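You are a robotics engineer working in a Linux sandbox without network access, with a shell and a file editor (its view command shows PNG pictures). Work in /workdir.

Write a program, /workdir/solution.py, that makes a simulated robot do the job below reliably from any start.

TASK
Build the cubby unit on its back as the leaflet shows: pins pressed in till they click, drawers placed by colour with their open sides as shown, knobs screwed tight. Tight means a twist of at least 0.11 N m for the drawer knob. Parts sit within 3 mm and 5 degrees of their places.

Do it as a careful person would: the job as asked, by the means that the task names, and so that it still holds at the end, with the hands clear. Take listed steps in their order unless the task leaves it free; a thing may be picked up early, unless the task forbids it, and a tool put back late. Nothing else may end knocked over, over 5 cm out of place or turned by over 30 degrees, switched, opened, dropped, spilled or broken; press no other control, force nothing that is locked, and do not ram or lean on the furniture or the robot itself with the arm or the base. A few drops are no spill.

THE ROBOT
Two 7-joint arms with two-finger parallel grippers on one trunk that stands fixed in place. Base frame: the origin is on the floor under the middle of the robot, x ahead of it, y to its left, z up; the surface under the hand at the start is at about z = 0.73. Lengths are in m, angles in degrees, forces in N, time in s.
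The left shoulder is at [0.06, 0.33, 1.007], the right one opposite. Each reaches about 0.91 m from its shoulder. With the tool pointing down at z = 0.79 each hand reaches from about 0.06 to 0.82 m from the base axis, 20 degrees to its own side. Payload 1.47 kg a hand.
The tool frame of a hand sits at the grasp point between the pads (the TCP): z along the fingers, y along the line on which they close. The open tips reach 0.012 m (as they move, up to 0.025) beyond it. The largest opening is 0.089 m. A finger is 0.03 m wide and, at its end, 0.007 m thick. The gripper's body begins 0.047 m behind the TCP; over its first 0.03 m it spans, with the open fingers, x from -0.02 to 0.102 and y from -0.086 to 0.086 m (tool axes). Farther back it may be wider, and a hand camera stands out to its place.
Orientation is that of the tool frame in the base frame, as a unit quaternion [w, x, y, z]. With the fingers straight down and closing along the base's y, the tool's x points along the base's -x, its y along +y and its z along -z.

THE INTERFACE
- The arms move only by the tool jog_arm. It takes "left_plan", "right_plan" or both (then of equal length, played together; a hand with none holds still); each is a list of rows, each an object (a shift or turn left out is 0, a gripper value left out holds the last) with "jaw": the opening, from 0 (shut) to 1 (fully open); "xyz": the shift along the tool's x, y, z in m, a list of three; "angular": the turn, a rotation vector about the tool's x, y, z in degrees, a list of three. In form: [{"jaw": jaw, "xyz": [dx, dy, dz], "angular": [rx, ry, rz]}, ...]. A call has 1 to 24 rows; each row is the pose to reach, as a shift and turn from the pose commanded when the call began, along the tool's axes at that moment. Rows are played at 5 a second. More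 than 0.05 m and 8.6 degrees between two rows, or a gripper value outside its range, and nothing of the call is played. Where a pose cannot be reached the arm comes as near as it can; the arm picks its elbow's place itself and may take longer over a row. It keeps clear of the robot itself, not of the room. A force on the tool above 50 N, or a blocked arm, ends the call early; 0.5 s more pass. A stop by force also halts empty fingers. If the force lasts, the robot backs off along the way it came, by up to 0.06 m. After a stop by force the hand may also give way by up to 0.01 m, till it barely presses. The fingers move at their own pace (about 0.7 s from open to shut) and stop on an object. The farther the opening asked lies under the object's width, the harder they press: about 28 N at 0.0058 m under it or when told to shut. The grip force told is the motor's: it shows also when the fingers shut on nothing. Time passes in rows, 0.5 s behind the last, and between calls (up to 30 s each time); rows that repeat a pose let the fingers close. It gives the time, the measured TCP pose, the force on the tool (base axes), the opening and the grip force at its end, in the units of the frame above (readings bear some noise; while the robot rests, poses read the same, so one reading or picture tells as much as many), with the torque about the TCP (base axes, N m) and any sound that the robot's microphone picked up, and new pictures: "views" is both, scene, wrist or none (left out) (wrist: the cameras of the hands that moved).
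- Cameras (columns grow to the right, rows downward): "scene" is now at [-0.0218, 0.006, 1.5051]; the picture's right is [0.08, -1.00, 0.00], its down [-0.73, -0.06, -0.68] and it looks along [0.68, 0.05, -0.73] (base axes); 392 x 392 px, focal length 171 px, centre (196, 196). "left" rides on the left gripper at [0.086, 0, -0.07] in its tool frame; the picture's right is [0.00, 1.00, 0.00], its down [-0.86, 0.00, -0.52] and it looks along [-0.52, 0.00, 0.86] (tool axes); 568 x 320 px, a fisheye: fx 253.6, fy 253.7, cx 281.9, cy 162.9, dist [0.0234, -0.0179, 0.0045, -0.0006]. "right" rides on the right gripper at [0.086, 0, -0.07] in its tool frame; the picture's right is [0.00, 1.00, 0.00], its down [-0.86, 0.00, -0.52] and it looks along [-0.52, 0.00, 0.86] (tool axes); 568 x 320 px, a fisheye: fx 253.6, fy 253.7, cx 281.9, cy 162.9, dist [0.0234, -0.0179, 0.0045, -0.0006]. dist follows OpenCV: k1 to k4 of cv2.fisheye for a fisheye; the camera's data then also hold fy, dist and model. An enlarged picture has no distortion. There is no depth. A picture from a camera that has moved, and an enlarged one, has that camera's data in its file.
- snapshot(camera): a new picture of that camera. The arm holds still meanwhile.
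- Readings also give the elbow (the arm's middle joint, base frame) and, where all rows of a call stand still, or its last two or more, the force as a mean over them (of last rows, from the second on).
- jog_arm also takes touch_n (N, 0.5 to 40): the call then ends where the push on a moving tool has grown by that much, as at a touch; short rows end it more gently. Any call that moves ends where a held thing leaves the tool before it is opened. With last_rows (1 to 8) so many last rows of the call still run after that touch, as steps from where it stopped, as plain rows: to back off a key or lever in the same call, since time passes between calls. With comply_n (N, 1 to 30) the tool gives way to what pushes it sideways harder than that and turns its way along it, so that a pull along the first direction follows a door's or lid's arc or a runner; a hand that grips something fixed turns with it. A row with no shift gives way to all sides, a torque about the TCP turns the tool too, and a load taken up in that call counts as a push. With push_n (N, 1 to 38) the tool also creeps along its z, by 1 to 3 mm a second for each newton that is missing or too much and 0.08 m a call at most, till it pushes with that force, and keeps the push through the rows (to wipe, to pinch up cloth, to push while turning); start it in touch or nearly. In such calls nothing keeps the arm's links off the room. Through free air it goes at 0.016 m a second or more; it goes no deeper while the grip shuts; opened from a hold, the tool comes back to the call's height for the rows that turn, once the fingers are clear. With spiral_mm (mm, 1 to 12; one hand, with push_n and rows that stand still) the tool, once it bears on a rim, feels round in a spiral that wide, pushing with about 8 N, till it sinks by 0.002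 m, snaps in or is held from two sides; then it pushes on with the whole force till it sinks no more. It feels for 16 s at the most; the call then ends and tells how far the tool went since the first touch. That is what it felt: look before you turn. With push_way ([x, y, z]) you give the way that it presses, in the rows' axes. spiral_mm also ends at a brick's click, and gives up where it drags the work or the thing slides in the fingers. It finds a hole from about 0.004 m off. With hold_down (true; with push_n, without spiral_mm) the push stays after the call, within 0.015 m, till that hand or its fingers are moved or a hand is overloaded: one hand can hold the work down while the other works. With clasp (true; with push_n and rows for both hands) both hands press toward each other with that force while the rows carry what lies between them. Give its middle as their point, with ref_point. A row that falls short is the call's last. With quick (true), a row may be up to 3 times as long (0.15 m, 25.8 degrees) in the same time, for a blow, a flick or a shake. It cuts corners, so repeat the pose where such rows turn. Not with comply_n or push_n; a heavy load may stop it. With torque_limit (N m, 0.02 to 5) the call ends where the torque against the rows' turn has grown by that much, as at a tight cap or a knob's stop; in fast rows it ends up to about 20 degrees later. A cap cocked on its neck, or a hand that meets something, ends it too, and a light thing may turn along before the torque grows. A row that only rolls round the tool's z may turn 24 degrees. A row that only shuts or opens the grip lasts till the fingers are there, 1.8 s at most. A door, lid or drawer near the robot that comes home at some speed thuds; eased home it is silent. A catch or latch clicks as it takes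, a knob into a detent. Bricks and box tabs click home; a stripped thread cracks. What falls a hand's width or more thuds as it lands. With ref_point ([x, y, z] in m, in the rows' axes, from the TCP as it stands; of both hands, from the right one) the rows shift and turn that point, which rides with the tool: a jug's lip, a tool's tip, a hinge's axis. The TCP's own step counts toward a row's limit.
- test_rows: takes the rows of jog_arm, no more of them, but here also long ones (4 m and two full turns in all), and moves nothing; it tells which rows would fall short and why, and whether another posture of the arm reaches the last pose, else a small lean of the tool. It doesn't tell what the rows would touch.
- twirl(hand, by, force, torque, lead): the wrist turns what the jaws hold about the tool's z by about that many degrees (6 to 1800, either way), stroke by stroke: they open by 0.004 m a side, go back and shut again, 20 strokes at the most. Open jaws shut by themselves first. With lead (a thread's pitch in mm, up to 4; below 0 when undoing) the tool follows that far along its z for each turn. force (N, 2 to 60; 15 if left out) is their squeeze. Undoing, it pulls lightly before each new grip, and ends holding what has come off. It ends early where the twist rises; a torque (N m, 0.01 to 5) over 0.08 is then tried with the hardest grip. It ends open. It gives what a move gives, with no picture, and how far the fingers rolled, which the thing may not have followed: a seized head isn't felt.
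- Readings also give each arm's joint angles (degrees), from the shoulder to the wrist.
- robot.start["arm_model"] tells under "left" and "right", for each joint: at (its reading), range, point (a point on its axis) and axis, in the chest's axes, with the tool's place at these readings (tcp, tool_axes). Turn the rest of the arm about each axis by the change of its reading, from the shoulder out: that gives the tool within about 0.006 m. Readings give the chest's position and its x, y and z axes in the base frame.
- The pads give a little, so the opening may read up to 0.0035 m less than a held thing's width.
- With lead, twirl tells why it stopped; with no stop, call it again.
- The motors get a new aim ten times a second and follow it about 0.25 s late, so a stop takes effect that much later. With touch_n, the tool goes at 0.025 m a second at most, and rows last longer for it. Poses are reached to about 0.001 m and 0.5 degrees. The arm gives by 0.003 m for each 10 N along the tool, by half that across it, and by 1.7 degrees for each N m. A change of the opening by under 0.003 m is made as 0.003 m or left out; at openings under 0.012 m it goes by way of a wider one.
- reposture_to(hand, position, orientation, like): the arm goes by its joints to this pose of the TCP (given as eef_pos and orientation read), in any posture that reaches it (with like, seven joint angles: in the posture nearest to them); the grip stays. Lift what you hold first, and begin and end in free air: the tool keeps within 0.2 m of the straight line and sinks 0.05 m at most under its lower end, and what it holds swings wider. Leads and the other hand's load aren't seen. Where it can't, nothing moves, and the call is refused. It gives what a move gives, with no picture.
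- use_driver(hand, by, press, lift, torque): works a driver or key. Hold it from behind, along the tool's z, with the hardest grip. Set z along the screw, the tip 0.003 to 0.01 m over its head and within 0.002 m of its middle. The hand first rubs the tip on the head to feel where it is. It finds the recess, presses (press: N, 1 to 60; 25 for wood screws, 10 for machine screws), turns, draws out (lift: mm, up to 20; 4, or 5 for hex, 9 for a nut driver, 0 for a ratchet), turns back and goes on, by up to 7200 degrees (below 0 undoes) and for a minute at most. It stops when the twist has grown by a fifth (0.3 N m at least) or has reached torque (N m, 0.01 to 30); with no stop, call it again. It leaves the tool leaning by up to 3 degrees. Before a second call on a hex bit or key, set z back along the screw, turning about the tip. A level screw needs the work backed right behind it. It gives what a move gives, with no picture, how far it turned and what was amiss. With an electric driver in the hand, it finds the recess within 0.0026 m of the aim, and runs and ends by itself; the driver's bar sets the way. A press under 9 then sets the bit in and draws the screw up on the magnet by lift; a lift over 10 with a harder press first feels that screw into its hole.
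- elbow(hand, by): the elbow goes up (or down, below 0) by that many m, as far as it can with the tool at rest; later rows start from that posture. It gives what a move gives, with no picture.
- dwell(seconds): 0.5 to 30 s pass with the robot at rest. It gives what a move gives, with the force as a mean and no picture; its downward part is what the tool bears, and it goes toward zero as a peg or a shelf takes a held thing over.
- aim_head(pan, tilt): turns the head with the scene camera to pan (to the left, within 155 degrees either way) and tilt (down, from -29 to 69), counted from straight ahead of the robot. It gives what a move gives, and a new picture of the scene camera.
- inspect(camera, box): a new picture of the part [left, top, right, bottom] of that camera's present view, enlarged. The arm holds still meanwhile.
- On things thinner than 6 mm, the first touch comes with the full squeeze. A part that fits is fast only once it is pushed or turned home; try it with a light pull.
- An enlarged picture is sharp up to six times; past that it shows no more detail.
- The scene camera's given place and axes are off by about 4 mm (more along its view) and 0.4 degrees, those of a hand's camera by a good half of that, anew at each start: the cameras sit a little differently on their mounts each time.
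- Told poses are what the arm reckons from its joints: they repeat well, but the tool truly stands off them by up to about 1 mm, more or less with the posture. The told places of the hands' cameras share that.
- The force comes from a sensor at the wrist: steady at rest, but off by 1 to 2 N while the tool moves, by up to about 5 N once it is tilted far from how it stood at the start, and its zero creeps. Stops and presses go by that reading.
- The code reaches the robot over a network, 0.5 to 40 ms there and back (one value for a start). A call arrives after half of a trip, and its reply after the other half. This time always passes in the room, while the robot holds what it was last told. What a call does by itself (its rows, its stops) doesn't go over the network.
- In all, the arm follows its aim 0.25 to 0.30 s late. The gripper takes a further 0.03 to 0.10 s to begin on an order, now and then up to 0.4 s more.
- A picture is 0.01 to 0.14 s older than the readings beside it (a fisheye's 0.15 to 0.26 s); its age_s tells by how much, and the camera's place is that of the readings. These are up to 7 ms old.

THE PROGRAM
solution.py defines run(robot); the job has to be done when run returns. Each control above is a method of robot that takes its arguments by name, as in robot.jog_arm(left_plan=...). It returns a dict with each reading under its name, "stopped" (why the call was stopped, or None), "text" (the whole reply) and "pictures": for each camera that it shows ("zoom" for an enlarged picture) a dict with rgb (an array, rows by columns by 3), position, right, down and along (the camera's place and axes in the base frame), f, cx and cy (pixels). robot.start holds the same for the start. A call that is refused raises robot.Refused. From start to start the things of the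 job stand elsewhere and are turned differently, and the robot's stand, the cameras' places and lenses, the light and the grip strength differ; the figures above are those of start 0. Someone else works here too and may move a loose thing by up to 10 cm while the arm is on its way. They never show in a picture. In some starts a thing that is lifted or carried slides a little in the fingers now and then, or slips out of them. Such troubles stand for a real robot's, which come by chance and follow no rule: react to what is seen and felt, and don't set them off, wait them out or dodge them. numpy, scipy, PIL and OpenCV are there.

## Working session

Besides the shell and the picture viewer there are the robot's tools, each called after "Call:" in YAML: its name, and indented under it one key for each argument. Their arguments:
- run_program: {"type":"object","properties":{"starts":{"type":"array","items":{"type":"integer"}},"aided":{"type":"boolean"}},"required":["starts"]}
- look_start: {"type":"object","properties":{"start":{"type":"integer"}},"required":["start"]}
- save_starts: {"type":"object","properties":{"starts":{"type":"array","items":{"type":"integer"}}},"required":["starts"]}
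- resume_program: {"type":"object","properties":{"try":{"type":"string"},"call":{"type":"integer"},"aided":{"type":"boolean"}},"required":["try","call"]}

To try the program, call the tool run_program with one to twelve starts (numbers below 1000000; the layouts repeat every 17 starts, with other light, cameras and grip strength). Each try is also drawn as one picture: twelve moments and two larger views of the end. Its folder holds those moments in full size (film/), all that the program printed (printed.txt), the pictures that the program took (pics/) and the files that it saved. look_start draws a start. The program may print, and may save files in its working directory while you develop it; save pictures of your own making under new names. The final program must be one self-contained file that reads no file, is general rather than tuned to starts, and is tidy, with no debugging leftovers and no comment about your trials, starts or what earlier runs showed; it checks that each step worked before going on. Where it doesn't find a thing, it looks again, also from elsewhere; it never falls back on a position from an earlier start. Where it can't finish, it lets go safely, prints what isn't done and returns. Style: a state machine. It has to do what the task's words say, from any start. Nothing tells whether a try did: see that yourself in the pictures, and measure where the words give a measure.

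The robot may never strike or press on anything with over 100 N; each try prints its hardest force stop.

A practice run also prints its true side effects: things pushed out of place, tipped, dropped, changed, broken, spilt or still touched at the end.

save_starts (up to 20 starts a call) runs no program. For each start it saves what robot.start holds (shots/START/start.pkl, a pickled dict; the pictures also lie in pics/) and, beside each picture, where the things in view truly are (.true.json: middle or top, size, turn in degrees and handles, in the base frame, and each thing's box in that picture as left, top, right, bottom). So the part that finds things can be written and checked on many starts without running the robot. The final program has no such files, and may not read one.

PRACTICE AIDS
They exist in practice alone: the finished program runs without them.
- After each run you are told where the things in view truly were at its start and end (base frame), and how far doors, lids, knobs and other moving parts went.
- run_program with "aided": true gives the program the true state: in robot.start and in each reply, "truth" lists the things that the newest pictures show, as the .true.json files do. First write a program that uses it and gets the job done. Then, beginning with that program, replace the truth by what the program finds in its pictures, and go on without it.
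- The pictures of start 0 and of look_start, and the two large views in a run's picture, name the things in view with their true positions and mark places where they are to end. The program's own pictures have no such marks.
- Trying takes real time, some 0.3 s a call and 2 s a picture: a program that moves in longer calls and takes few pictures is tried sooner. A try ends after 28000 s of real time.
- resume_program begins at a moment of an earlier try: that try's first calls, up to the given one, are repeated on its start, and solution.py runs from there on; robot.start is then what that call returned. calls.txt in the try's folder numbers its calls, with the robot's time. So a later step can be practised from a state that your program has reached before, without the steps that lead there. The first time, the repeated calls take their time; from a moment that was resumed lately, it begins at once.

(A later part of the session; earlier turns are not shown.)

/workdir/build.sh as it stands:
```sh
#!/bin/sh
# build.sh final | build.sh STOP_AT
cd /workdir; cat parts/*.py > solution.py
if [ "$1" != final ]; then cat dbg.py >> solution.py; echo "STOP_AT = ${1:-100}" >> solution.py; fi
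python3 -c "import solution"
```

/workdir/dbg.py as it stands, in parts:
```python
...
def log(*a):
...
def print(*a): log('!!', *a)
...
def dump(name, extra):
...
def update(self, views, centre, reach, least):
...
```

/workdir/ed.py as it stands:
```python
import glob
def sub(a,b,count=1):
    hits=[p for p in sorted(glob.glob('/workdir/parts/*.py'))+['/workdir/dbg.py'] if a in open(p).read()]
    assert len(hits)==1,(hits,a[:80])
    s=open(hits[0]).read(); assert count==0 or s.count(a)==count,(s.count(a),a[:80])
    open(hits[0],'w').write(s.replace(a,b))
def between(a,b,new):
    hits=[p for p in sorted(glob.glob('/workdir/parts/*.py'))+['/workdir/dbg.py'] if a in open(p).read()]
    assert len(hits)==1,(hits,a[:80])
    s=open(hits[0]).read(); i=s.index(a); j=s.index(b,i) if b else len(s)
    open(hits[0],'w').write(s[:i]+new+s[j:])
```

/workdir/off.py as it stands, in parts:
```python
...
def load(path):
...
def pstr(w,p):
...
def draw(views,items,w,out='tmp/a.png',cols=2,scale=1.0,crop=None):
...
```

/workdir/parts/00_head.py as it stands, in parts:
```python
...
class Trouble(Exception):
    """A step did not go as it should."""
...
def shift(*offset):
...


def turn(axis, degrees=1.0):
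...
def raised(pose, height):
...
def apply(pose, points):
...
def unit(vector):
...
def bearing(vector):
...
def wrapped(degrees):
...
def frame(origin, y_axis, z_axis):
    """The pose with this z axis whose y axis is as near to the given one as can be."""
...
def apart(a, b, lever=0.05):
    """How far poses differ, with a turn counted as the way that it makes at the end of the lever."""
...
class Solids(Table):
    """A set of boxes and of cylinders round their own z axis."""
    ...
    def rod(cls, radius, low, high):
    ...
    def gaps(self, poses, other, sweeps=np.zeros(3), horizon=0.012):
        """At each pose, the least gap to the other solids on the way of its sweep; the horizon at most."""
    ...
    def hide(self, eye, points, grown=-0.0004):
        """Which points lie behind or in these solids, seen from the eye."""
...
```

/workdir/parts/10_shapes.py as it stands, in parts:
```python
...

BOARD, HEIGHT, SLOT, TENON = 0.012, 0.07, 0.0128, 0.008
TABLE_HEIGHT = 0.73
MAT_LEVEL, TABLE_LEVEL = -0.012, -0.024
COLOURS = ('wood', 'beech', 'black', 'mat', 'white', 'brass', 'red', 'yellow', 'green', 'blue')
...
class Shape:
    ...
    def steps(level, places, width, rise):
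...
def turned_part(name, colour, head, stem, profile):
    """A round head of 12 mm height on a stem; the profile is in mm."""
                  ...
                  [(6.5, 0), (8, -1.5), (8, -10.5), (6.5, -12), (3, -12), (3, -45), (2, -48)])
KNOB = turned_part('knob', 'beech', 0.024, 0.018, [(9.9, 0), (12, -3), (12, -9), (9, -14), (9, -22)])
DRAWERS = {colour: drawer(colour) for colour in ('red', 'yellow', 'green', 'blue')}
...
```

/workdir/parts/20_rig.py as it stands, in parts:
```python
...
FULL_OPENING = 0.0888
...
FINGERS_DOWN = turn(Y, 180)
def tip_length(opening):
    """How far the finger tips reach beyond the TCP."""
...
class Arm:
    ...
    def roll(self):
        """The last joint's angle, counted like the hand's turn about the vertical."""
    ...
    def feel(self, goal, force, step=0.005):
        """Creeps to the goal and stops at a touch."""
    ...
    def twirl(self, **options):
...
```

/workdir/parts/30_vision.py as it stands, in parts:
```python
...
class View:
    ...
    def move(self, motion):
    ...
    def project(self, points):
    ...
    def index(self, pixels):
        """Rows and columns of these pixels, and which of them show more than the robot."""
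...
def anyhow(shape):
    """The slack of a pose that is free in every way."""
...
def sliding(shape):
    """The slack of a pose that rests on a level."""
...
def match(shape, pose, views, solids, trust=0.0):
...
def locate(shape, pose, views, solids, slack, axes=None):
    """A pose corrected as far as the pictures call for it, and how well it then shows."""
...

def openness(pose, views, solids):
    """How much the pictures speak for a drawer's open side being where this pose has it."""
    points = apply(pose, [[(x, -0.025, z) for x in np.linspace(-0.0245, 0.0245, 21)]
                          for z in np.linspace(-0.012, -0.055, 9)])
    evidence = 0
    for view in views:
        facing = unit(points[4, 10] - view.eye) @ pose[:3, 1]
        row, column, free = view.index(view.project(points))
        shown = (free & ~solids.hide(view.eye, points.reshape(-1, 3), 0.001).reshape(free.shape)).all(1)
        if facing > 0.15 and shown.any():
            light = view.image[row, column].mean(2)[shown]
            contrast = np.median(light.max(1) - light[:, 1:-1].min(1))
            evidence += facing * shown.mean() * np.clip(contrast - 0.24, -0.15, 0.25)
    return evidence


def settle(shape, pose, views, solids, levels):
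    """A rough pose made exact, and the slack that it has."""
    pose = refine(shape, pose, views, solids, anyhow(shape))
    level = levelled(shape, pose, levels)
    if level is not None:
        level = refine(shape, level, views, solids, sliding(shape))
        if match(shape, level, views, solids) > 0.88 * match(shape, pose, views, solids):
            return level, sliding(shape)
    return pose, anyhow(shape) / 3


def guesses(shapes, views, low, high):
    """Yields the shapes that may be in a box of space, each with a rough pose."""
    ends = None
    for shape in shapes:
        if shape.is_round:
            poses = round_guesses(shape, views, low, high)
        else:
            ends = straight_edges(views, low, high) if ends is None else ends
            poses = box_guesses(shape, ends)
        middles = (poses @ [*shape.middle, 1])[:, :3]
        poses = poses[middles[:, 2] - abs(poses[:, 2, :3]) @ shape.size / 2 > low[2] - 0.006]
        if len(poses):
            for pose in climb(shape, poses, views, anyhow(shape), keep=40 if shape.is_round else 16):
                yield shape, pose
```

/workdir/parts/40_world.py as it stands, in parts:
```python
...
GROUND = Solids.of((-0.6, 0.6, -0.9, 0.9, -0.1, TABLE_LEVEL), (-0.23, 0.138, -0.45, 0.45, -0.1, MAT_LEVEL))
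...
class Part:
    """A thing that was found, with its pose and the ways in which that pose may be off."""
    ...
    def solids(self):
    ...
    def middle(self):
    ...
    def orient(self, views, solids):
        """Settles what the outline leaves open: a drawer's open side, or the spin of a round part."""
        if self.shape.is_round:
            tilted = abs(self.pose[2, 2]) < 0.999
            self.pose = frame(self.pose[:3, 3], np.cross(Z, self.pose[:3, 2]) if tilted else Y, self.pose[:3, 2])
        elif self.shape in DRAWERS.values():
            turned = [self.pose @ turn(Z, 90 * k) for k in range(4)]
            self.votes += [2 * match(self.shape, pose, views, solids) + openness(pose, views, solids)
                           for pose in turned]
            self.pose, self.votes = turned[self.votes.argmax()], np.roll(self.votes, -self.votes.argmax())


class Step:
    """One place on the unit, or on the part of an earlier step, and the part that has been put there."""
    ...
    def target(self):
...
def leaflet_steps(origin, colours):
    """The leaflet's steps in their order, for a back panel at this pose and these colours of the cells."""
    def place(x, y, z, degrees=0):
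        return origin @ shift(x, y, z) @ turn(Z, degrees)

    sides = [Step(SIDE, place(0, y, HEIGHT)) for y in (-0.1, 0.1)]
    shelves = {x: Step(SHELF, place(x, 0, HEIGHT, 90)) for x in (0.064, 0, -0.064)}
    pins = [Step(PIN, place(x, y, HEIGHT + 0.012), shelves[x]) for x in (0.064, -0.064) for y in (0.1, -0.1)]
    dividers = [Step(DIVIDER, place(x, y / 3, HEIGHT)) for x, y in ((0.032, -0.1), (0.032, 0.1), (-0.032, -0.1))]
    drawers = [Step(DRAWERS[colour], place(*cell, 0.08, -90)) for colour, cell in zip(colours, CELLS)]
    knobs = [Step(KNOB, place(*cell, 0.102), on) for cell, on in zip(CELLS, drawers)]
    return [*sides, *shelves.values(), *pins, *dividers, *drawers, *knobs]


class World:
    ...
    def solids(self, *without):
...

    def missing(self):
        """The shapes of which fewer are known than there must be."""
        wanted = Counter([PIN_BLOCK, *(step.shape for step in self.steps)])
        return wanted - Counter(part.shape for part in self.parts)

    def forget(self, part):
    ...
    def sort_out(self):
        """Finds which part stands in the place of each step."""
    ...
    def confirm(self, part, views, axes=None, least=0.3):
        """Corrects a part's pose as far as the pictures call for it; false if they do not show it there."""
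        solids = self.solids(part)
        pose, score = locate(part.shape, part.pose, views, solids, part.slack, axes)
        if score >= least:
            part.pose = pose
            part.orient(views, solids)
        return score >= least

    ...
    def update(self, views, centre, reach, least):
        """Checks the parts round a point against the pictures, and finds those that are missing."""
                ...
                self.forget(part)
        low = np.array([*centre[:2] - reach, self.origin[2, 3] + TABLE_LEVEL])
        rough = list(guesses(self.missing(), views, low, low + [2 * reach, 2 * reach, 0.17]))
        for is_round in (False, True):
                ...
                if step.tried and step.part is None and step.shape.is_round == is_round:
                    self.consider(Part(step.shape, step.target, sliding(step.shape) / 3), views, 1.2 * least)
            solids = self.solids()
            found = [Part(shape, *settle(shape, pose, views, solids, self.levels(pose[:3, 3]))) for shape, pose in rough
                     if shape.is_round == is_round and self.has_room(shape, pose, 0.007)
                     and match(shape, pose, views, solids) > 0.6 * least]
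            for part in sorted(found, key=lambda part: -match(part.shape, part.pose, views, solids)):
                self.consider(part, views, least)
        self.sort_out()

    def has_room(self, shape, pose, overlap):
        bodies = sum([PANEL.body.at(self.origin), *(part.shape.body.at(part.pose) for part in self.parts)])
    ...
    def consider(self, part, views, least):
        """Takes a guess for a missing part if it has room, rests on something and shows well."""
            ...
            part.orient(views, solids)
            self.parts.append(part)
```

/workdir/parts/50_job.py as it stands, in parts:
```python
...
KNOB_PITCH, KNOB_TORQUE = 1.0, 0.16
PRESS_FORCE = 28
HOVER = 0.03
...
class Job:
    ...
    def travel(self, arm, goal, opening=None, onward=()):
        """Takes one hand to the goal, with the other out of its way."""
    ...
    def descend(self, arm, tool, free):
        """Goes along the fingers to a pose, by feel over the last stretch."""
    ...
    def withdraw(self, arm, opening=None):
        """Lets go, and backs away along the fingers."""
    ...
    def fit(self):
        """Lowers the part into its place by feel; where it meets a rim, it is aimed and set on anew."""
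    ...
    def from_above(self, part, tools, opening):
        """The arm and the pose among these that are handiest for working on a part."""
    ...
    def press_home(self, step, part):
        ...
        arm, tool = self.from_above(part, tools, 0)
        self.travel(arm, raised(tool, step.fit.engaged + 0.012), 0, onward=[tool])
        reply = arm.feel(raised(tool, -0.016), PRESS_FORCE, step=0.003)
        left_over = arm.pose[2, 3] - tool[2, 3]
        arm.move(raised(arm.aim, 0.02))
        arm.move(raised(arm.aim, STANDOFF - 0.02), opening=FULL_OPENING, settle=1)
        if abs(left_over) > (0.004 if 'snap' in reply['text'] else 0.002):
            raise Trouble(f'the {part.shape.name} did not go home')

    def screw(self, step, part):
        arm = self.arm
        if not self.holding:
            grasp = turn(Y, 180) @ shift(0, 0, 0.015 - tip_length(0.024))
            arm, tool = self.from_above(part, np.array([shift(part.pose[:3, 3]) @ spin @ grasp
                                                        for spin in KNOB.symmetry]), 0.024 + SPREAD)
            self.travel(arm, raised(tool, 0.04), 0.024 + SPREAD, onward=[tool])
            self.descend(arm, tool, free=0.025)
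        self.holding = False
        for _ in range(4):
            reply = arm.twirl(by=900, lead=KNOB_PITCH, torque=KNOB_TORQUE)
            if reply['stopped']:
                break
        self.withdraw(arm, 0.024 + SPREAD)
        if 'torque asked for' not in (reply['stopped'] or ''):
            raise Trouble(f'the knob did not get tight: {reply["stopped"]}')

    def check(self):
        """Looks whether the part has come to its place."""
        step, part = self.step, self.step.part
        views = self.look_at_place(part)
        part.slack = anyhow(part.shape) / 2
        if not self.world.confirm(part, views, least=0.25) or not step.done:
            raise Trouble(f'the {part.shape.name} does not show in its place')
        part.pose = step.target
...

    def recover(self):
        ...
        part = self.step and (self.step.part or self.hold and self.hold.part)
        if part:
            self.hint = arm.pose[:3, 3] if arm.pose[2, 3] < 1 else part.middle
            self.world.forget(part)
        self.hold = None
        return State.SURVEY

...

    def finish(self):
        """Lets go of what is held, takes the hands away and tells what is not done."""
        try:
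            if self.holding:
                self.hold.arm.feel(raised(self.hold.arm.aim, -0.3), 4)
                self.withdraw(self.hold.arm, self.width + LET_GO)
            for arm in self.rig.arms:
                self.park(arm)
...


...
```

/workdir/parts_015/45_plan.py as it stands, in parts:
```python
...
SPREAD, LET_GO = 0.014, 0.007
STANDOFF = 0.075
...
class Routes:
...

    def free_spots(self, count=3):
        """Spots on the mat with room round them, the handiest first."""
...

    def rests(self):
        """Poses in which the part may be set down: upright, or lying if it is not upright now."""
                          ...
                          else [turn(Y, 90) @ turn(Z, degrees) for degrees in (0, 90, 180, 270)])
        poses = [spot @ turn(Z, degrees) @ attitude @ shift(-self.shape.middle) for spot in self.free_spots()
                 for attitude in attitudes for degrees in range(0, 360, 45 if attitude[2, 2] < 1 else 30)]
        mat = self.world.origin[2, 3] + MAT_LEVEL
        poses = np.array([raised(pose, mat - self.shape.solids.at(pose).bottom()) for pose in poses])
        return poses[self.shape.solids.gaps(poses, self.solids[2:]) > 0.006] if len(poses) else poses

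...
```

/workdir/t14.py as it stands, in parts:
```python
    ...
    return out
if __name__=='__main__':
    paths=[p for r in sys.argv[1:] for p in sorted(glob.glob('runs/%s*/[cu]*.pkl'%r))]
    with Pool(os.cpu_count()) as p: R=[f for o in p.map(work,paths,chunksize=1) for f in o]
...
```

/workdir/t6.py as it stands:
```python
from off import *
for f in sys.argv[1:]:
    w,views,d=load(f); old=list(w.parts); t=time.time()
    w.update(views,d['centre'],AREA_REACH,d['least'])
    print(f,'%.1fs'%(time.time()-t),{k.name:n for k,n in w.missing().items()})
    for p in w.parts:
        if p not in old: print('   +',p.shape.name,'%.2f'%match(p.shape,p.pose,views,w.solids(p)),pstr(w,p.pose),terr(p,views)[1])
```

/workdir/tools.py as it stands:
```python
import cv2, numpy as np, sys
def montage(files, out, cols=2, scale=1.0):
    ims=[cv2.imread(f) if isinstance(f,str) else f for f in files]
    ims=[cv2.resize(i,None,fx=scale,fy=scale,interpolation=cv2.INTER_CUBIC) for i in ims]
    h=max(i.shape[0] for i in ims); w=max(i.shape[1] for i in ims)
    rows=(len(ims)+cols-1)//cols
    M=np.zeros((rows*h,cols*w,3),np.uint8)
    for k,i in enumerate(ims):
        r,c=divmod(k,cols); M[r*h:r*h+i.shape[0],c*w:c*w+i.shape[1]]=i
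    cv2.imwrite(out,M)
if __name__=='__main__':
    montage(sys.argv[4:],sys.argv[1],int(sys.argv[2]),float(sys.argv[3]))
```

View /workdir/tmp/a.png

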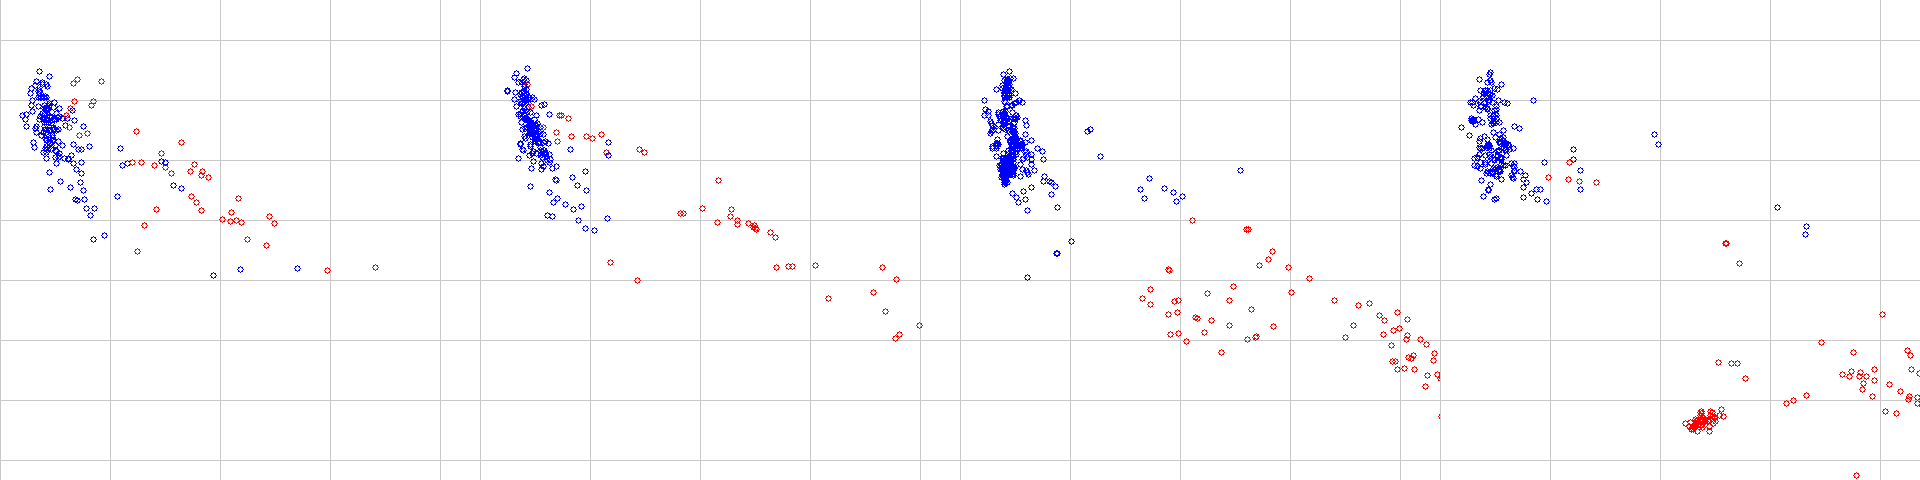

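```bash
cd /workdir; cat > e1.py <<'E'
from ed import *
between('def openness(', 'def settle(', '''def openness(pose, views, solids):
    """How much the pictures speak for a drawer's open side, which looks dark and uneven, being as in this pose."""
    points = apply(pose, [(x, -0.0255, z) for x in np.linspace(-0.021, 0.021, 15)
                          for z in np.linspace(-0.014, -0.074, 20)])
    evidence = 0
    for view in views:
        facing = unit(points.mean(0) - view.eye) @ pose[:3, 1]
        row, column, free = view.index(view.project(points))
        red = np.exp(view.image[row, column, 0])[free & ~solids.hide(view.eye, points, 0.001)]
        if len(red) > len(points) / 2:
            dark, light = np.log(np.maximum(np.percentile(red, [12, 88]) - 8, 4))
            evidence += (np.interp(facing, [0.2, 0.36], [0, 1])
                         * np.clip(3 * (light - dark) + view.camera.wood[0] - dark - 2.8, -1, 1.5))
    return evidence


''')
sub('''            self.votes += [2 * match(self.shape, pose, views, solids) + openness(pose, views, solids)
                           for pose in turned]''','''            self.votes += [2 * match(self.shape, pose, views, solids) + openness(pose, views, solids)
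                           for pose in turned]''')
sub('''            part.orient(views, solids)
            self.parts.append(part)''','''            self.parts.append(part)''')
sub('''        low = np.array([*centre[:2] - reach, self.origin[2, 3] + TABLE_LEVEL])
''','''        known, low = len(self.parts), np.array([*centre[:2] - reach, self.origin[2, 3] + TABLE_LEVEL])
''')
sub('''                self.consider(part, views, least)
        self.sort_out()''','''                self.consider(part, views, least)
        for part in self.parts[known:]:
            part.orient(views, self.solids(part))
        self.sort_out()''')
E
python3 e1.py; cat > t17.py <<'E'
from off import *
from multiprocessing import Pool
def work(path):
    try: w,views,d=load(path)
    except Exception as e: return []
    out=[]
    def rep(part):
        T=[t for v in views for t in (v.truth or []) if part.shape.name in t['name'] and norm(np.array(t['centre'])-part.middle)<.012]
        if not T or T[0]['tilt']>12 or part.pose[2,2]<.95: return
        k0=int(round(wrapped(T[0]['yaw']-bearing(part.pose[:3,0]))/90))%4
        sol=w.solids(part); P=[part.pose@turn(Z,90*((k+k0)%4)) for k in range(4)]
        o=np.array([openness(p,views,sol) for p in P]); m=np.array([match(part.shape,p,views,sol) for p in P])
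        out.append((path,part.shape.name,part.middle[2],o,m))
    if 'centre' in d:
        old=list(w.parts)
        if any(s in DRAWERS.values() for s in w.missing()):
            w.update(views,d['centre'],.16,d['least'])
            for part in w.parts:
                if part not in old and part.shape in DRAWERS.values(): rep(part)
    else:
        part=w.parts[d['part']]
        if part.shape in DRAWERS.values():
            part.pose=locate(part.shape,part.pose,views,w.solids(part),part.slack,d['axes'])[0]; rep(part)
    return out
if __name__=='__main__':
    paths=[p for r in sys.argv[1:] for p in sorted(glob.glob('runs/%s*/[cu]*.pkl'%r))]
    with Pool(2) as p: R=[f for o in p.map(work,paths,chunksize=1) for f in o]
    pickle.dump(R,open('tmp/votes.pkl','wb'))
E
OMP_NUM_THREADS=1 timeout 570 python3 t17.py 017 015 014 2>&1 | tail -3; python3 - <<'E'
import pickle,numpy as np
np.set_printoptions(precision=2,suppress=True)
R=pickle.load(open('/workdir/tmp/votes.pkl','rb'))
for kind,sel in (('survey',lambda r:'/u' in r[0]),('hover',lambda r:'/c' in r[0] and r[2]>.85),('other',lambda r:'/c' in r[0] and r[2]<=.85)):
    S=[r for r in R if sel(r)]
    for wm in (0,2,5):
        mg=np.array([(r[3]+wm*r[4])[0]-(r[3]+wm*r[4])[1:].max() for r in S]); print(kind,len(S),wm,'wrong',(mg<-.01).sum(),'tie',(abs(mg)<=.01).sum(),np.percentile(mg,[0,10,50]))
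    for r in S:
        v=r[3]+2*r[4]
        if kind!='other' and v[0]-v[1:].max()<.6 and 'start4/c1[23]' not in r[0]: print('   ',r[0][5:],r[1],r[3],r[4])
E
```

```text
survey 67 0 wrong 7 tie 10 [-1.93 -0.09  1.5 ]
survey 67 2 wrong 7 tie 1 [-1.95 -0.08  1.62]
survey 67 5 wrong 7 tie 0 [-1.96 -0.07  1.8 ]
    017_start0/u015.pkl blue drawer [ 0.    0.   -1.75 -1.  ] [0.56 0.51 0.56 0.51]
    017_start4/u019.pkl red drawer [-0.43 -0.38 -1.    0.  ] [0.54 0.51 0.55 0.51]
    017_start5/u015.pkl green drawer [ 0.   -2.   -1.07  0.  ] [0.52 0.5  0.51 0.48]
    015_start1/u019.pkl blue drawer [ 0.   -1.   -0.63  0.  ] [0.62 0.56 0.63 0.56]
    015_start10/u015.pkl green drawer [ 0.08 -2.49 -1.    0.  ] [0.64 0.59 0.64 0.59]
    015_start10/u015.pkl yellow drawer [ 0.   -1.54 -2.59 -0.42] [0.62 0.59 0.62 0.58]
    015_start10/u019.pkl red drawer [ 0.   -0.5  -1.28 -1.  ] [0.56 0.52 0.58 0.52]
    015_start4/u015.pkl blue drawer [-0.43  0.   -1.62 -3.  ] [0.5  0.46 0.51 0.46]
    015_start4/u019.pkl red drawer [-0.43 -1.   -1.02  0.  ] [0.55 0.5  0.55 0.5 ]
    015_start5/u015.pkl green drawer [ 0.   -2.   -1.04  0.  ] [0.53 0.5  0.52 0.48]
    014_start1/u013.pkl blue drawer [ 0.   -1.   -0.66  0.  ] [0.61 0.54 0.62 0.54]
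    014_start2/u009.pkl green drawer [ 0.    0.   -2.74 -1.  ] [0.58 0.52 0.58 0.51]
    014_start2/u013.pkl blue drawer [ 0.  -1.  -1.  -0.5] [0.66 0.62 0.66 0.61]
    014_start3/u013.pkl blue drawer [-0.22 -1.    0.   -1.  ] [0.66 0.62 0.66 0.63]
    014_start3/u013.pkl red drawer [ 0.05 -1.45 -1.   -0.32] [0.56 0.54 0.55 0.52]
    014_start4/u013.pkl red drawer [-0.45 -1.   -1.27  0.  ] [0.54 0.49 0.55 0.5 ]
    014_start4/u210.pkl green drawer [ 0.    0.   -1.   -1.66] [0.41 0.41 0.4  0.43]
    014_start4/u266.pkl blue drawer [-0.43  0.    1.5  -0.62] [0.43 0.41 0.43 0.41]
    014_start4/u290.pkl green drawer [ 0.    0.   -1.07 -1.3 ] [0.43 0.35 0.43 0.34]
    014_start4/u434.pkl green drawer [ 0.    0.   -1.   -1.75] [0.41 0.4  0.4  0.42]
    014_start8/u009.pkl yellow drawer [ 0.   0.  -2.7 -1. ] [0.59 0.52 0.6  0.52]
    014_start8/u009.pkl green drawer [-0.58  0.   -1.29 -3.  ] [0.56 0.5  0.58 0.47]
hover 74 0 wrong 0 tie 0 [0.66 1.5  1.5 ]
hover 74 2 wrong 0 tie 0 [0.63 1.4  1.43]
hover 74 5 wrong 0 tie 0 [0.58 1.24 1.33]
other 50 0 wrong 0 tie 49 [0. 0. 0.]
other 50 2 wrong 5 tie 35 [-0.18 -0.01  0.  ]
other 50 5 wrong 8 tie 30 [-0.46 -0.03  0.  ]
```

```bash
cd /workdir; cat > e1.py <<'E'
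from ed import *
between('''            turned = [self.pose @ turn(Z, 90 * k) for k in range(4)]''','class Step:','''            turned = [self.pose @ turn(Z, 90 * k) for k in range(4)]
            votes = np.array([openness(pose, views, solids) for pose in turned])
            if votes.any():
                votes += self.votes / 2 + [4 * match(self.shape, pose, views, solids) for pose in turned]
                self.pose, self.votes = turned[votes.argmax()], np.roll(votes, -votes.argmax())


''')
E
python3 e1.py; sed -n '236,241p;258,266p' runs/017_start0/log.txt | cut -c1-200;  sed -n '255,259p' runs/017_start5/log.txt | cut -c1-200; sed -n '235,239p' runs/017_start7/log.txt | cut -c1-200; sed -n '108,121p' runs/017_start0/log.txt | cut -c1-200
```

```text
1133.1 !! FASTEN: the knob did not get tight: the grip shut on nothing
1133.1 RECOVER #612
1133.1 SURVEY #612
1150.2   update [126, 127, 128, 129] [ 35.3 -72.8  20. ] y-0 t0.0 cpu 2 missing {}
1150.2     + knob 0.44 [ 30.6 -67.5 102.8] y-0 t0.5 
1150.2 FASTEN #626
1351.0 !! FASTEN: the knob did not get tight: the grip shut on nothing
1351.0 RECOVER #657
1351.0 SURVEY #657
1368.5   update [135, 136, 137, 138] [35.7 -5.  20. ] y-0 t0.0 cpu 2 missing {'knob': 1}
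1377.2   update [139, 140] [130.   0.  20.] y-0 t0.0 cpu 1 missing {'knob': 1}
1395.0    #689 reposture_to {'like': [26.97569940488412, 0.0, 0.0, 110.0, 0.0, 70.0, 99.61188433356295]}  [] tcp [-80.9 -62.4 299.9] w88.3 [24.3, 7.4, 3.1, 94.3, 7.8, 77.1, 98.5]
1398.0   update [141, 142, 143, 144] [-100.    0.   20.] y-0 t0.0 cpu 2 missing {'knob': 1}
1415.5   update [145, 146, 147, 148] [-160. -200.   20.] y-0 t0.0 cpu 2 missing {'knob': 1}
1426.9    #711 reposture_to {'like': [12.731865615331667, 0.0, 0.0, 110.0, 0.0, 70.0, -101.02346161533416]}  [] tcp [  63.5 -229.1  260.6] w88.3 [16.7, 24.3, -5.5, 77.8, -5.8, 76.4, -100.9]
1297.8 !! FASTEN: the knob did not get tight: the grip shut on nothing
1297.8 RECOVER #637
1297.8 SURVEY #637
1312.8    #645 reposture_to {'like': [41.98007456720475, 0.0, 0.0, 110.0, 0.0, 70.0, -99.53062412328879]}  [] tcp [-18.7 -43.3 256.1] w88.8 [39.6, 7.6, 2.1, 101.3, -8.8, 70.0, -96.9]
1323.4   update [136, 137, 138, 139] [32.1 -2.7 19.8] y0 t0.0 cpu 2 missing {'knob': 1}
1092.7 !! FASTEN: the knob did not get tight: the grip shut on nothing
1092.7 RECOVER #598
1092.7 SURVEY #598
1108.8   update [129, 130, 131, 132] [ 34.6 -63.2  20.1] y-0 t0.1 cpu 2 missing {}
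1108.8     + knob 0.44 [ -67.1 -153.7  -12. ] y180 t179.9 ERR[-0.2 -0.5  0.1] ty-12.0 tt0
 415.3   confirm locking pin [66] True 0.39>0.42 d [-0.4  0.1  0. ] rot 0.0 [-181.1 -278.3   35.8] y-0 t0.0 
 422.7   leg FIT [-64. 100.  96.] y-0 t0.0 1.2
 422.7 FIT #307
 428.3   align [0.3 1.3] 0.03 aside [ 1.5 -0.4 -0.9] eye [ 69. 325. 262.]
 428.3   confirm locking pin [67, 68] True 0.49>0.56 d [ 0.8 -0.6  0.3] rot 0.3 [-64.3  98.6 148. ] y-0 t0.4 
 428.3   confirm shelf board [67, 68] True 0.68>0.69 d [ 0.1 -0.  -0. ] rot 0.0 [-63.9  -0.   70. ] y90 t0.0 ERR[0.3 0.4 0.1] ty90.0 tt0
 434.7 FASTEN #317
 442.4    #322 jog_arm {'touch_n': 28} stopped in row 16 (right hand): touch [] tcp [-61.8 101.8 120.5] w0.0
 444.4 !! FASTEN: the locking pin did not go home
 444.4 RECOVER #324
 444.4 SURVEY #324
 464.4   update [69, 70, 71, 72] [-62.1 101.7  20. ] y-0 t0.0 cpu 2 missing {}
 464.4     + locking pin 0.46 [-62.9 100.4  95.6] y-0 t1.4 
 464.4 FASTEN #339
```

```bash
cd /workdir; cat > t18.py <<'E'
from off import *
from tools import montage
L=[]
for a,k in (('017_start0/u135',18),('017_start7/u129',17),('017_start0/u069',7)):
    w,views,d=load('runs/%s.pkl'%a); st=w.steps[k]; sol=w.solids()
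    p,s=locate(st.shape,raised(st.target,.002 if k>15 else .014),views,sol,anyhow(st.shape)/2)
    print(a,match(st.shape,st.target,views,sol),s,match(st.shape,p,views,sol),pstr(w,p),[round(match(st.shape,p,[v],sol),2) for v in views], [(t['name'],(apply(inv(w.origin),t['centre'])*1e3).round(1),t['tilt']) for t in views[0].truth if norm(t['centre']-p[:3,3])<.04])
    draw(views,[(st.shape,p)],w,out='tmp/b.png',cols=4,scale=.6,crop=(p[:3,3],.05)); L.append(cv2.imread('tmp/b.png'))
cv2.imwrite('tmp/a.png',np.vstack(L))
E
python3 t18.py
```

```text
017_start0/u135 0.3417615120112512 0.3671772946613738 0.3393124016083952 [ 32.4   0.9 103.3] y-0 t0.3 [0.27, 0.26, 0.3, 0.29] [('drawer knob', array([31.6,  0.3, 90.8]), 0)]
017_start7/u129 0.3743139866577315 0.481510335495924 0.45096716097410905 [ 31.8 -68.1 102.9] y-0 t0.6 [0.36, 0.37, 0.4, 0.38] []
017_start0/u069 0.17821208329631433 0.5197565291267793 0.46432121440684837 [-63.5 100.2  95.9] y-0 t0.2 [0.4, 0.36, 0.29, 0.37] []
```

View /workdir/tmp/a.png

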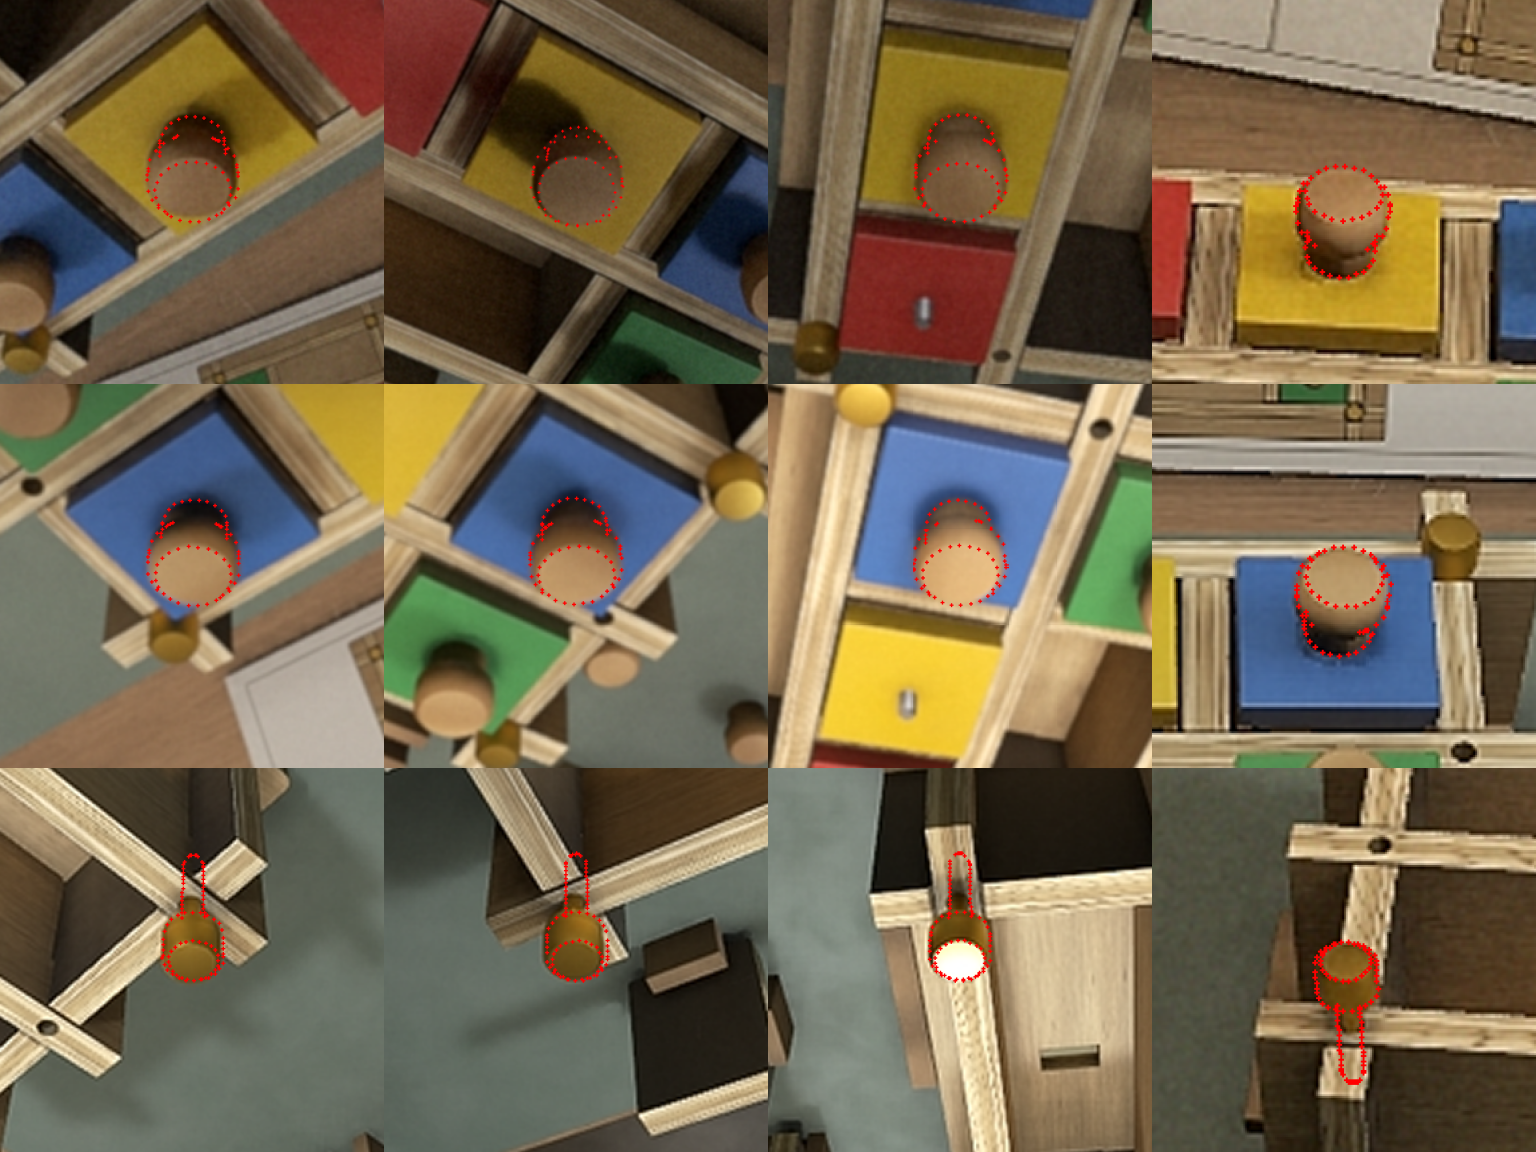

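```bash
cd /workdir; cat > t18.py <<'E'
from off import *
w,views,d=load('runs/017_start7/u129.pkl'); sol=w.solids()
print([(t['name'],(apply(inv(w.origin),t['centre'])*1e3).round(0),t['tilt'],t.get('size')) for t in views[3].truth if 'knob' in t['name']])
P=[]
for p in (w.origin@shift(-.0671,-.1537,-.012)@turn(X,180),w.origin@shift(-.0671,-.1537,.010)):
    p,s=locate(KNOB,p,views,sol,anyhow(KNOB)/2); P.append((KNOB,p))
    print(s,match(KNOB,p,views,sol),pstr(w,p),[round(match(KNOB,p,[v],sol),2) for v in views])
draw(views,P,w,out='tmp/a.png',cols=4,scale=.7,crop=(p[:3,3],.035))
E
python3 t18.py; grep -h "+ knob" runs/01[457]*/log.txt | awk '{print $NF, $(NF-3), $(NF-4)}' | grep -v "t0\.[0-9]" | head -20; grep -h "+ knob" runs/01[457]*/log.txt | wc -l
```

```text
[('drawer knob', array([ -67., -153.,   -1.]), 0, [0.024, 0.024, 0.022]), ('drawer knob', array([ -75., -236.,   -1.]), 0, [0.024, 0.024, 0.022])]
0.4959330715176701 0.4426067443074775 [ -67.2 -153.7  -11.9] y0 t179.7 [0.28, 0.35, 0.32, 0.38]
0.5438888775134789 0.4992113160248216 [ -67.  -153.4   10. ] y0 t0.1 [0.31, 0.35, 0.43, 0.44]
tt0 -0. 0.9
tt0 -0. 1.
tt0 -0. 0.8
tt0 -0. 0.7
tt0 -0. 0.8
tt0 -0. 0.9
tt0 -0. -0.7
tt0 -0. -0.1
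tt0 -0. 0.2
tt0 -0. 1.
t180.0 -12. -445.7
tt0 4. 1.
tt0 -0. 0.6
tt0 -0. 0.6
tt0 3. 0.2
tt0 -0. 2.
tt0 0.9 ERR[0.1
tt0 1.1 ERR[-0.2
tt0 0. -1.2
tt0 0. -2.1
71
```

View /workdir/tmp/a.png

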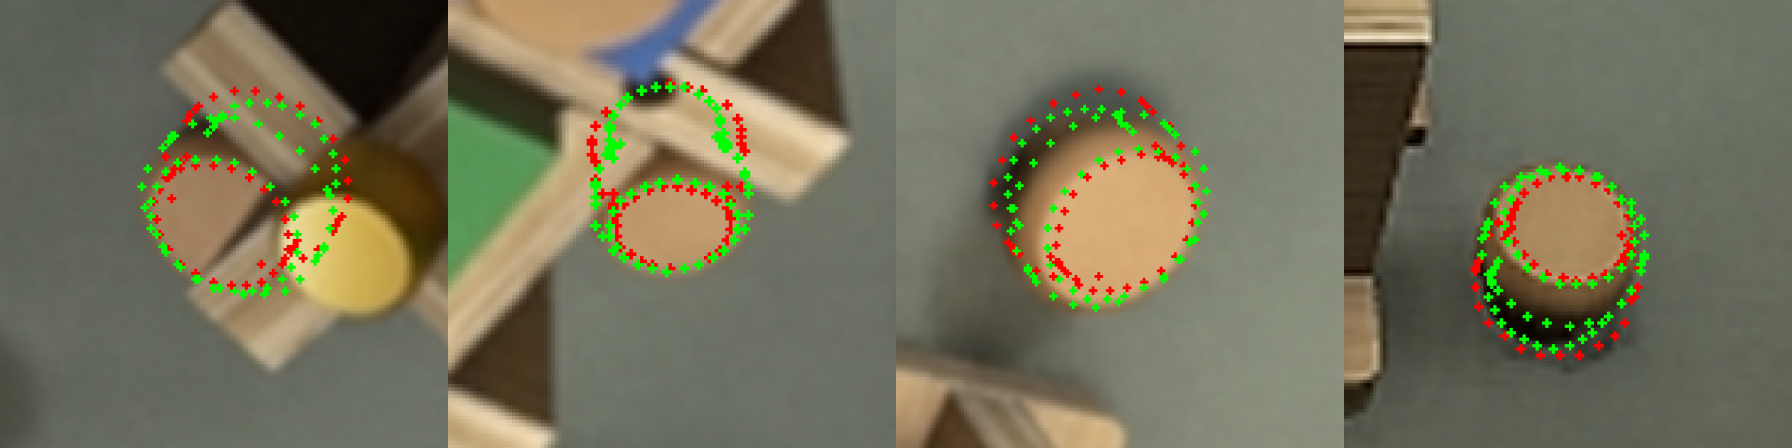

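```bash
cd /workdir; cat > e1.py <<'E'
from ed import *
sub('''                yield shape, pose
''','''                yield shape, pose
                if shape is KNOB:
                    yield shape, pose @ shift(0, 0, -KNOB_LENGTH) @ turn(X, 180)
''')
sub("BOARD, HEIGHT, SLOT, TENON = 0.012, 0.07, 0.0128, 0.008\n","BOARD, HEIGHT, SLOT, TENON = 0.012, 0.07, 0.0128, 0.008\nKNOB_WIDTH, KNOB_LENGTH = 0.024, 0.022\n")
sub("KNOB = turned_part('knob', 'beech', 0.024, 0.018,","KNOB = turned_part('knob', 'beech', KNOB_WIDTH, 0.018,")
sub("knobs = [Step(KNOB, place(*cell, 0.102), on)","knobs = [Step(KNOB, place(*cell, 0.08 + KNOB_LENGTH), on)")
sub('''                    self.consider(Part(step.shape, step.target, sliding(step.shape) / 3), views, 1.2 * least)
''','''                    self.consider(Part(step.shape, step.target, sliding(step.shape) / 3), views,
                                  least * (0.8 if is_round else 1.2))
''')
sub('''            for part in sorted(found, key=lambda part: -match(part.shape, part.pose, views, solids)):
''','''            found.sort(key=lambda part: -match(part.shape, part.pose, views, solids) - 0.02 * part.pose[2, 2])
            for part in found:
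''')
between("    def free_spots(self, count=3):","    def rests(self):","")
sub("for spot in self.free_spots()\n                 for attitude in attitudes for degrees in range(0, 360, 45 if attitude[2, 2] < 1 else 30)]",
    "for spot in self.world.free_spots(self.part) for attitude in attitudes\n                 for degrees in range(0, 360, 45 if attitude[2, 2] < 1 else 30)]")
sub("@ shift(-self.shape.middle) for spot in self.world.free_spots","@ shift(-self.shape.middle)\n                 for spot in self.world.free_spots")
sub('''    def missing(self):
''','''    def free_spots(self, part, count=3):
        """Spots on the mat with room for a part, the handiest first."""
        grid = np.array([self.origin @ shift(x, y, MAT_LEVEL) for x in np.arange(-0.18, 0.1, 0.02)
                         for y in np.arange(-0.4, 0.41, 0.02)])
        radius = max(part.shape.size) / 2 if max(part.shape.size) < 0.1 else 0.05
        room = Solids.rod(radius, 0.05, 0.2).gaps(grid, self.solids(part)[len(GROUND):], -0.048 * Z, horizon=0.05)
        order = np.argsort(norm(grid[:, :2, 3] - (0.45, 0), axis=1) - 6 * room)
        spots = []
        for spot in grid[order][room[order] > 0.008]:
            if len(spots) < count and all(apart(spot, other) > 0.12 for other in spots):
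                spots.append(spot)
        return spots

    def missing(self):
''')
sub("self.solids[2:]) > 0.006]","self.solids[len(GROUND):]) > 0.006]")
between("        self.travel(arm, raised(tool, step.fit.engaged + 0.012), 0, onward=[tool])","    def check(self):",'''        self.travel(arm, raised(tool, step.fit.engaged + 0.012), 0, onward=[tool])
        for force in PRESS_FORCES:
            reply = arm.feel(raised(tool, -0.016), force, step=0.003)
            home = abs(arm.pose[2, 3] - tool[2, 3]) < (0.004 if 'snap' in reply['text'] else 0.002)
            arm.move(raised(tool, arm.pose[2, 3] - tool[2, 3] + 0.015))
            if home:
                break
        arm.move(raised(tool, STANDOFF), opening=FULL_OPENING, settle=1)
        if not home:
            raise Trouble(f'the {part.shape.name} did not go home')

    def screw(self, step, part):
        """Starts the thread with the grip that brought the knob, and goes on with deep and centred ones."""
        arm, opening = self.arm, KNOB_WIDTH + SPREAD
        centre = (part.pose if not self.holding else step.target)[:2, 3]
        deep = shift(*centre, step.target[2, 3] - 0.015 + tip_length(KNOB_WIDTH))
        if self.holding:
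            self.holding, tool = False, frame(deep[:3, 3], arm.aim[:3, 1], -Z)
            arm.twirl(by=360, lead=KNOB_PITCH)
        else:
            arm, tool = self.from_above(part, deep @ np.array(KNOB.symmetry) @ FINGERS_DOWN, opening)
            self.travel(arm, raised(tool, 0.04), opening, onward=[tool])
        for _ in range(6):
            self.descend(arm, tool, free=max(arm.aim[2, 3] - tool[2, 3], 0))
            reply = arm.twirl(by=720, lead=KNOB_PITCH, torque=KNOB_TORQUE)
            if reply['stopped']:
                break
        self.withdraw(arm, opening)
        if 'torque asked for' not in (reply['stopped'] or ''):
            raise Trouble(f'the knob did not get tight: {reply["stopped"]}')

''')
sub("PRESS_FORCE = 28","PRESS_FORCES = (28, 36)")
sub('''        if part:
            self.hint = arm.pose[:3, 3] if arm.pose[2, 3] < 1 else part.middle
            self.world.forget(part)
''','''        if part:
            self.hint = arm.pose[:3, 3] if arm.pose[2, 3] < 1 else part.middle
            if part is not self.step.part:
                self.world.forget(part)
''')
sub('''                self.hold.arm.feel(raised(self.hold.arm.aim, -0.3), 4)
                self.withdraw(self.hold.arm, self.width + LET_GO)
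''','''                self.put_away()
''')
sub('''    def finish(self):
''','''    def put_away(self):
        """Lowers the held part onto a free spot of the mat, or else where it is."""
        arm, part, grasp = self.hold
        for spot in self.world.free_spots(part, count=1):
            with suppress(Trouble):
                self.travel(arm, shift((spot - arm.aim @ inv(grasp))[:3, 3] * [1, 1, 0]) @ arm.aim)
        arm.feel(raised(arm.aim, -0.35), 4)
        self.withdraw(arm, self.width + LET_GO)

    def finish(self):
''')
E
python3 e1.py; grep -n "def rests" -A16 parts/45_plan.py; ./build.sh 100; python3 t6.py runs/017_start7/u129.pkl runs/017_start0/u135.pkl runs/017_start5/u136.pkl 2>&1 | tail
```

```text
69:    def rests(self):
70-        """Poses in which the part may be set down: upright, or lying if it is not upright now."""
71-        upright = self.part.pose[2, 2] > 0.85
72-        attitudes = [np.eye(4)] * (self.shape is not PIN)
73-        if self.shape is PIN or not upright:
74-            attitudes += ([turn(Y, 83)] if self.shape.is_round
75-                          else [turn(X, 90), turn(X, -90)] if self.shape.size[1] == BOARD
76-                          else [turn(Y, 90) @ turn(Z, degrees) for degrees in (0, 90, 180, 270)])
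77-        poses = [spot @ turn(Z, degrees) @ attitude @ shift(-self.shape.middle)
78-                 for spot in self.world.free_spots(self.part) for attitude in attitudes
79-                 for degrees in range(0, 360, 45 if attitude[2, 2] < 1 else 30)]
80-        mat = self.world.origin[2, 3] + MAT_LEVEL
81-        poses = np.array([raised(pose, mat - self.shape.solids.at(pose).bottom()) for pose in poses])
82-        return poses[self.shape.solids.gaps(poses, self.solids[len(GROUND):]) > 0.006] if len(poses) else poses
83-
84-    def allow_rests(self):
85-        rests = self.rests()
runs/017_start7/u129.pkl 3.2s {}
   + knob 0.44 [ 32.  -67.7 103.1] y-0 t1.8 
runs/017_start0/u135.pkl 3.0s {'knob': 1}
runs/017_start5/u136.pkl 3.0s {'knob': 1}
```

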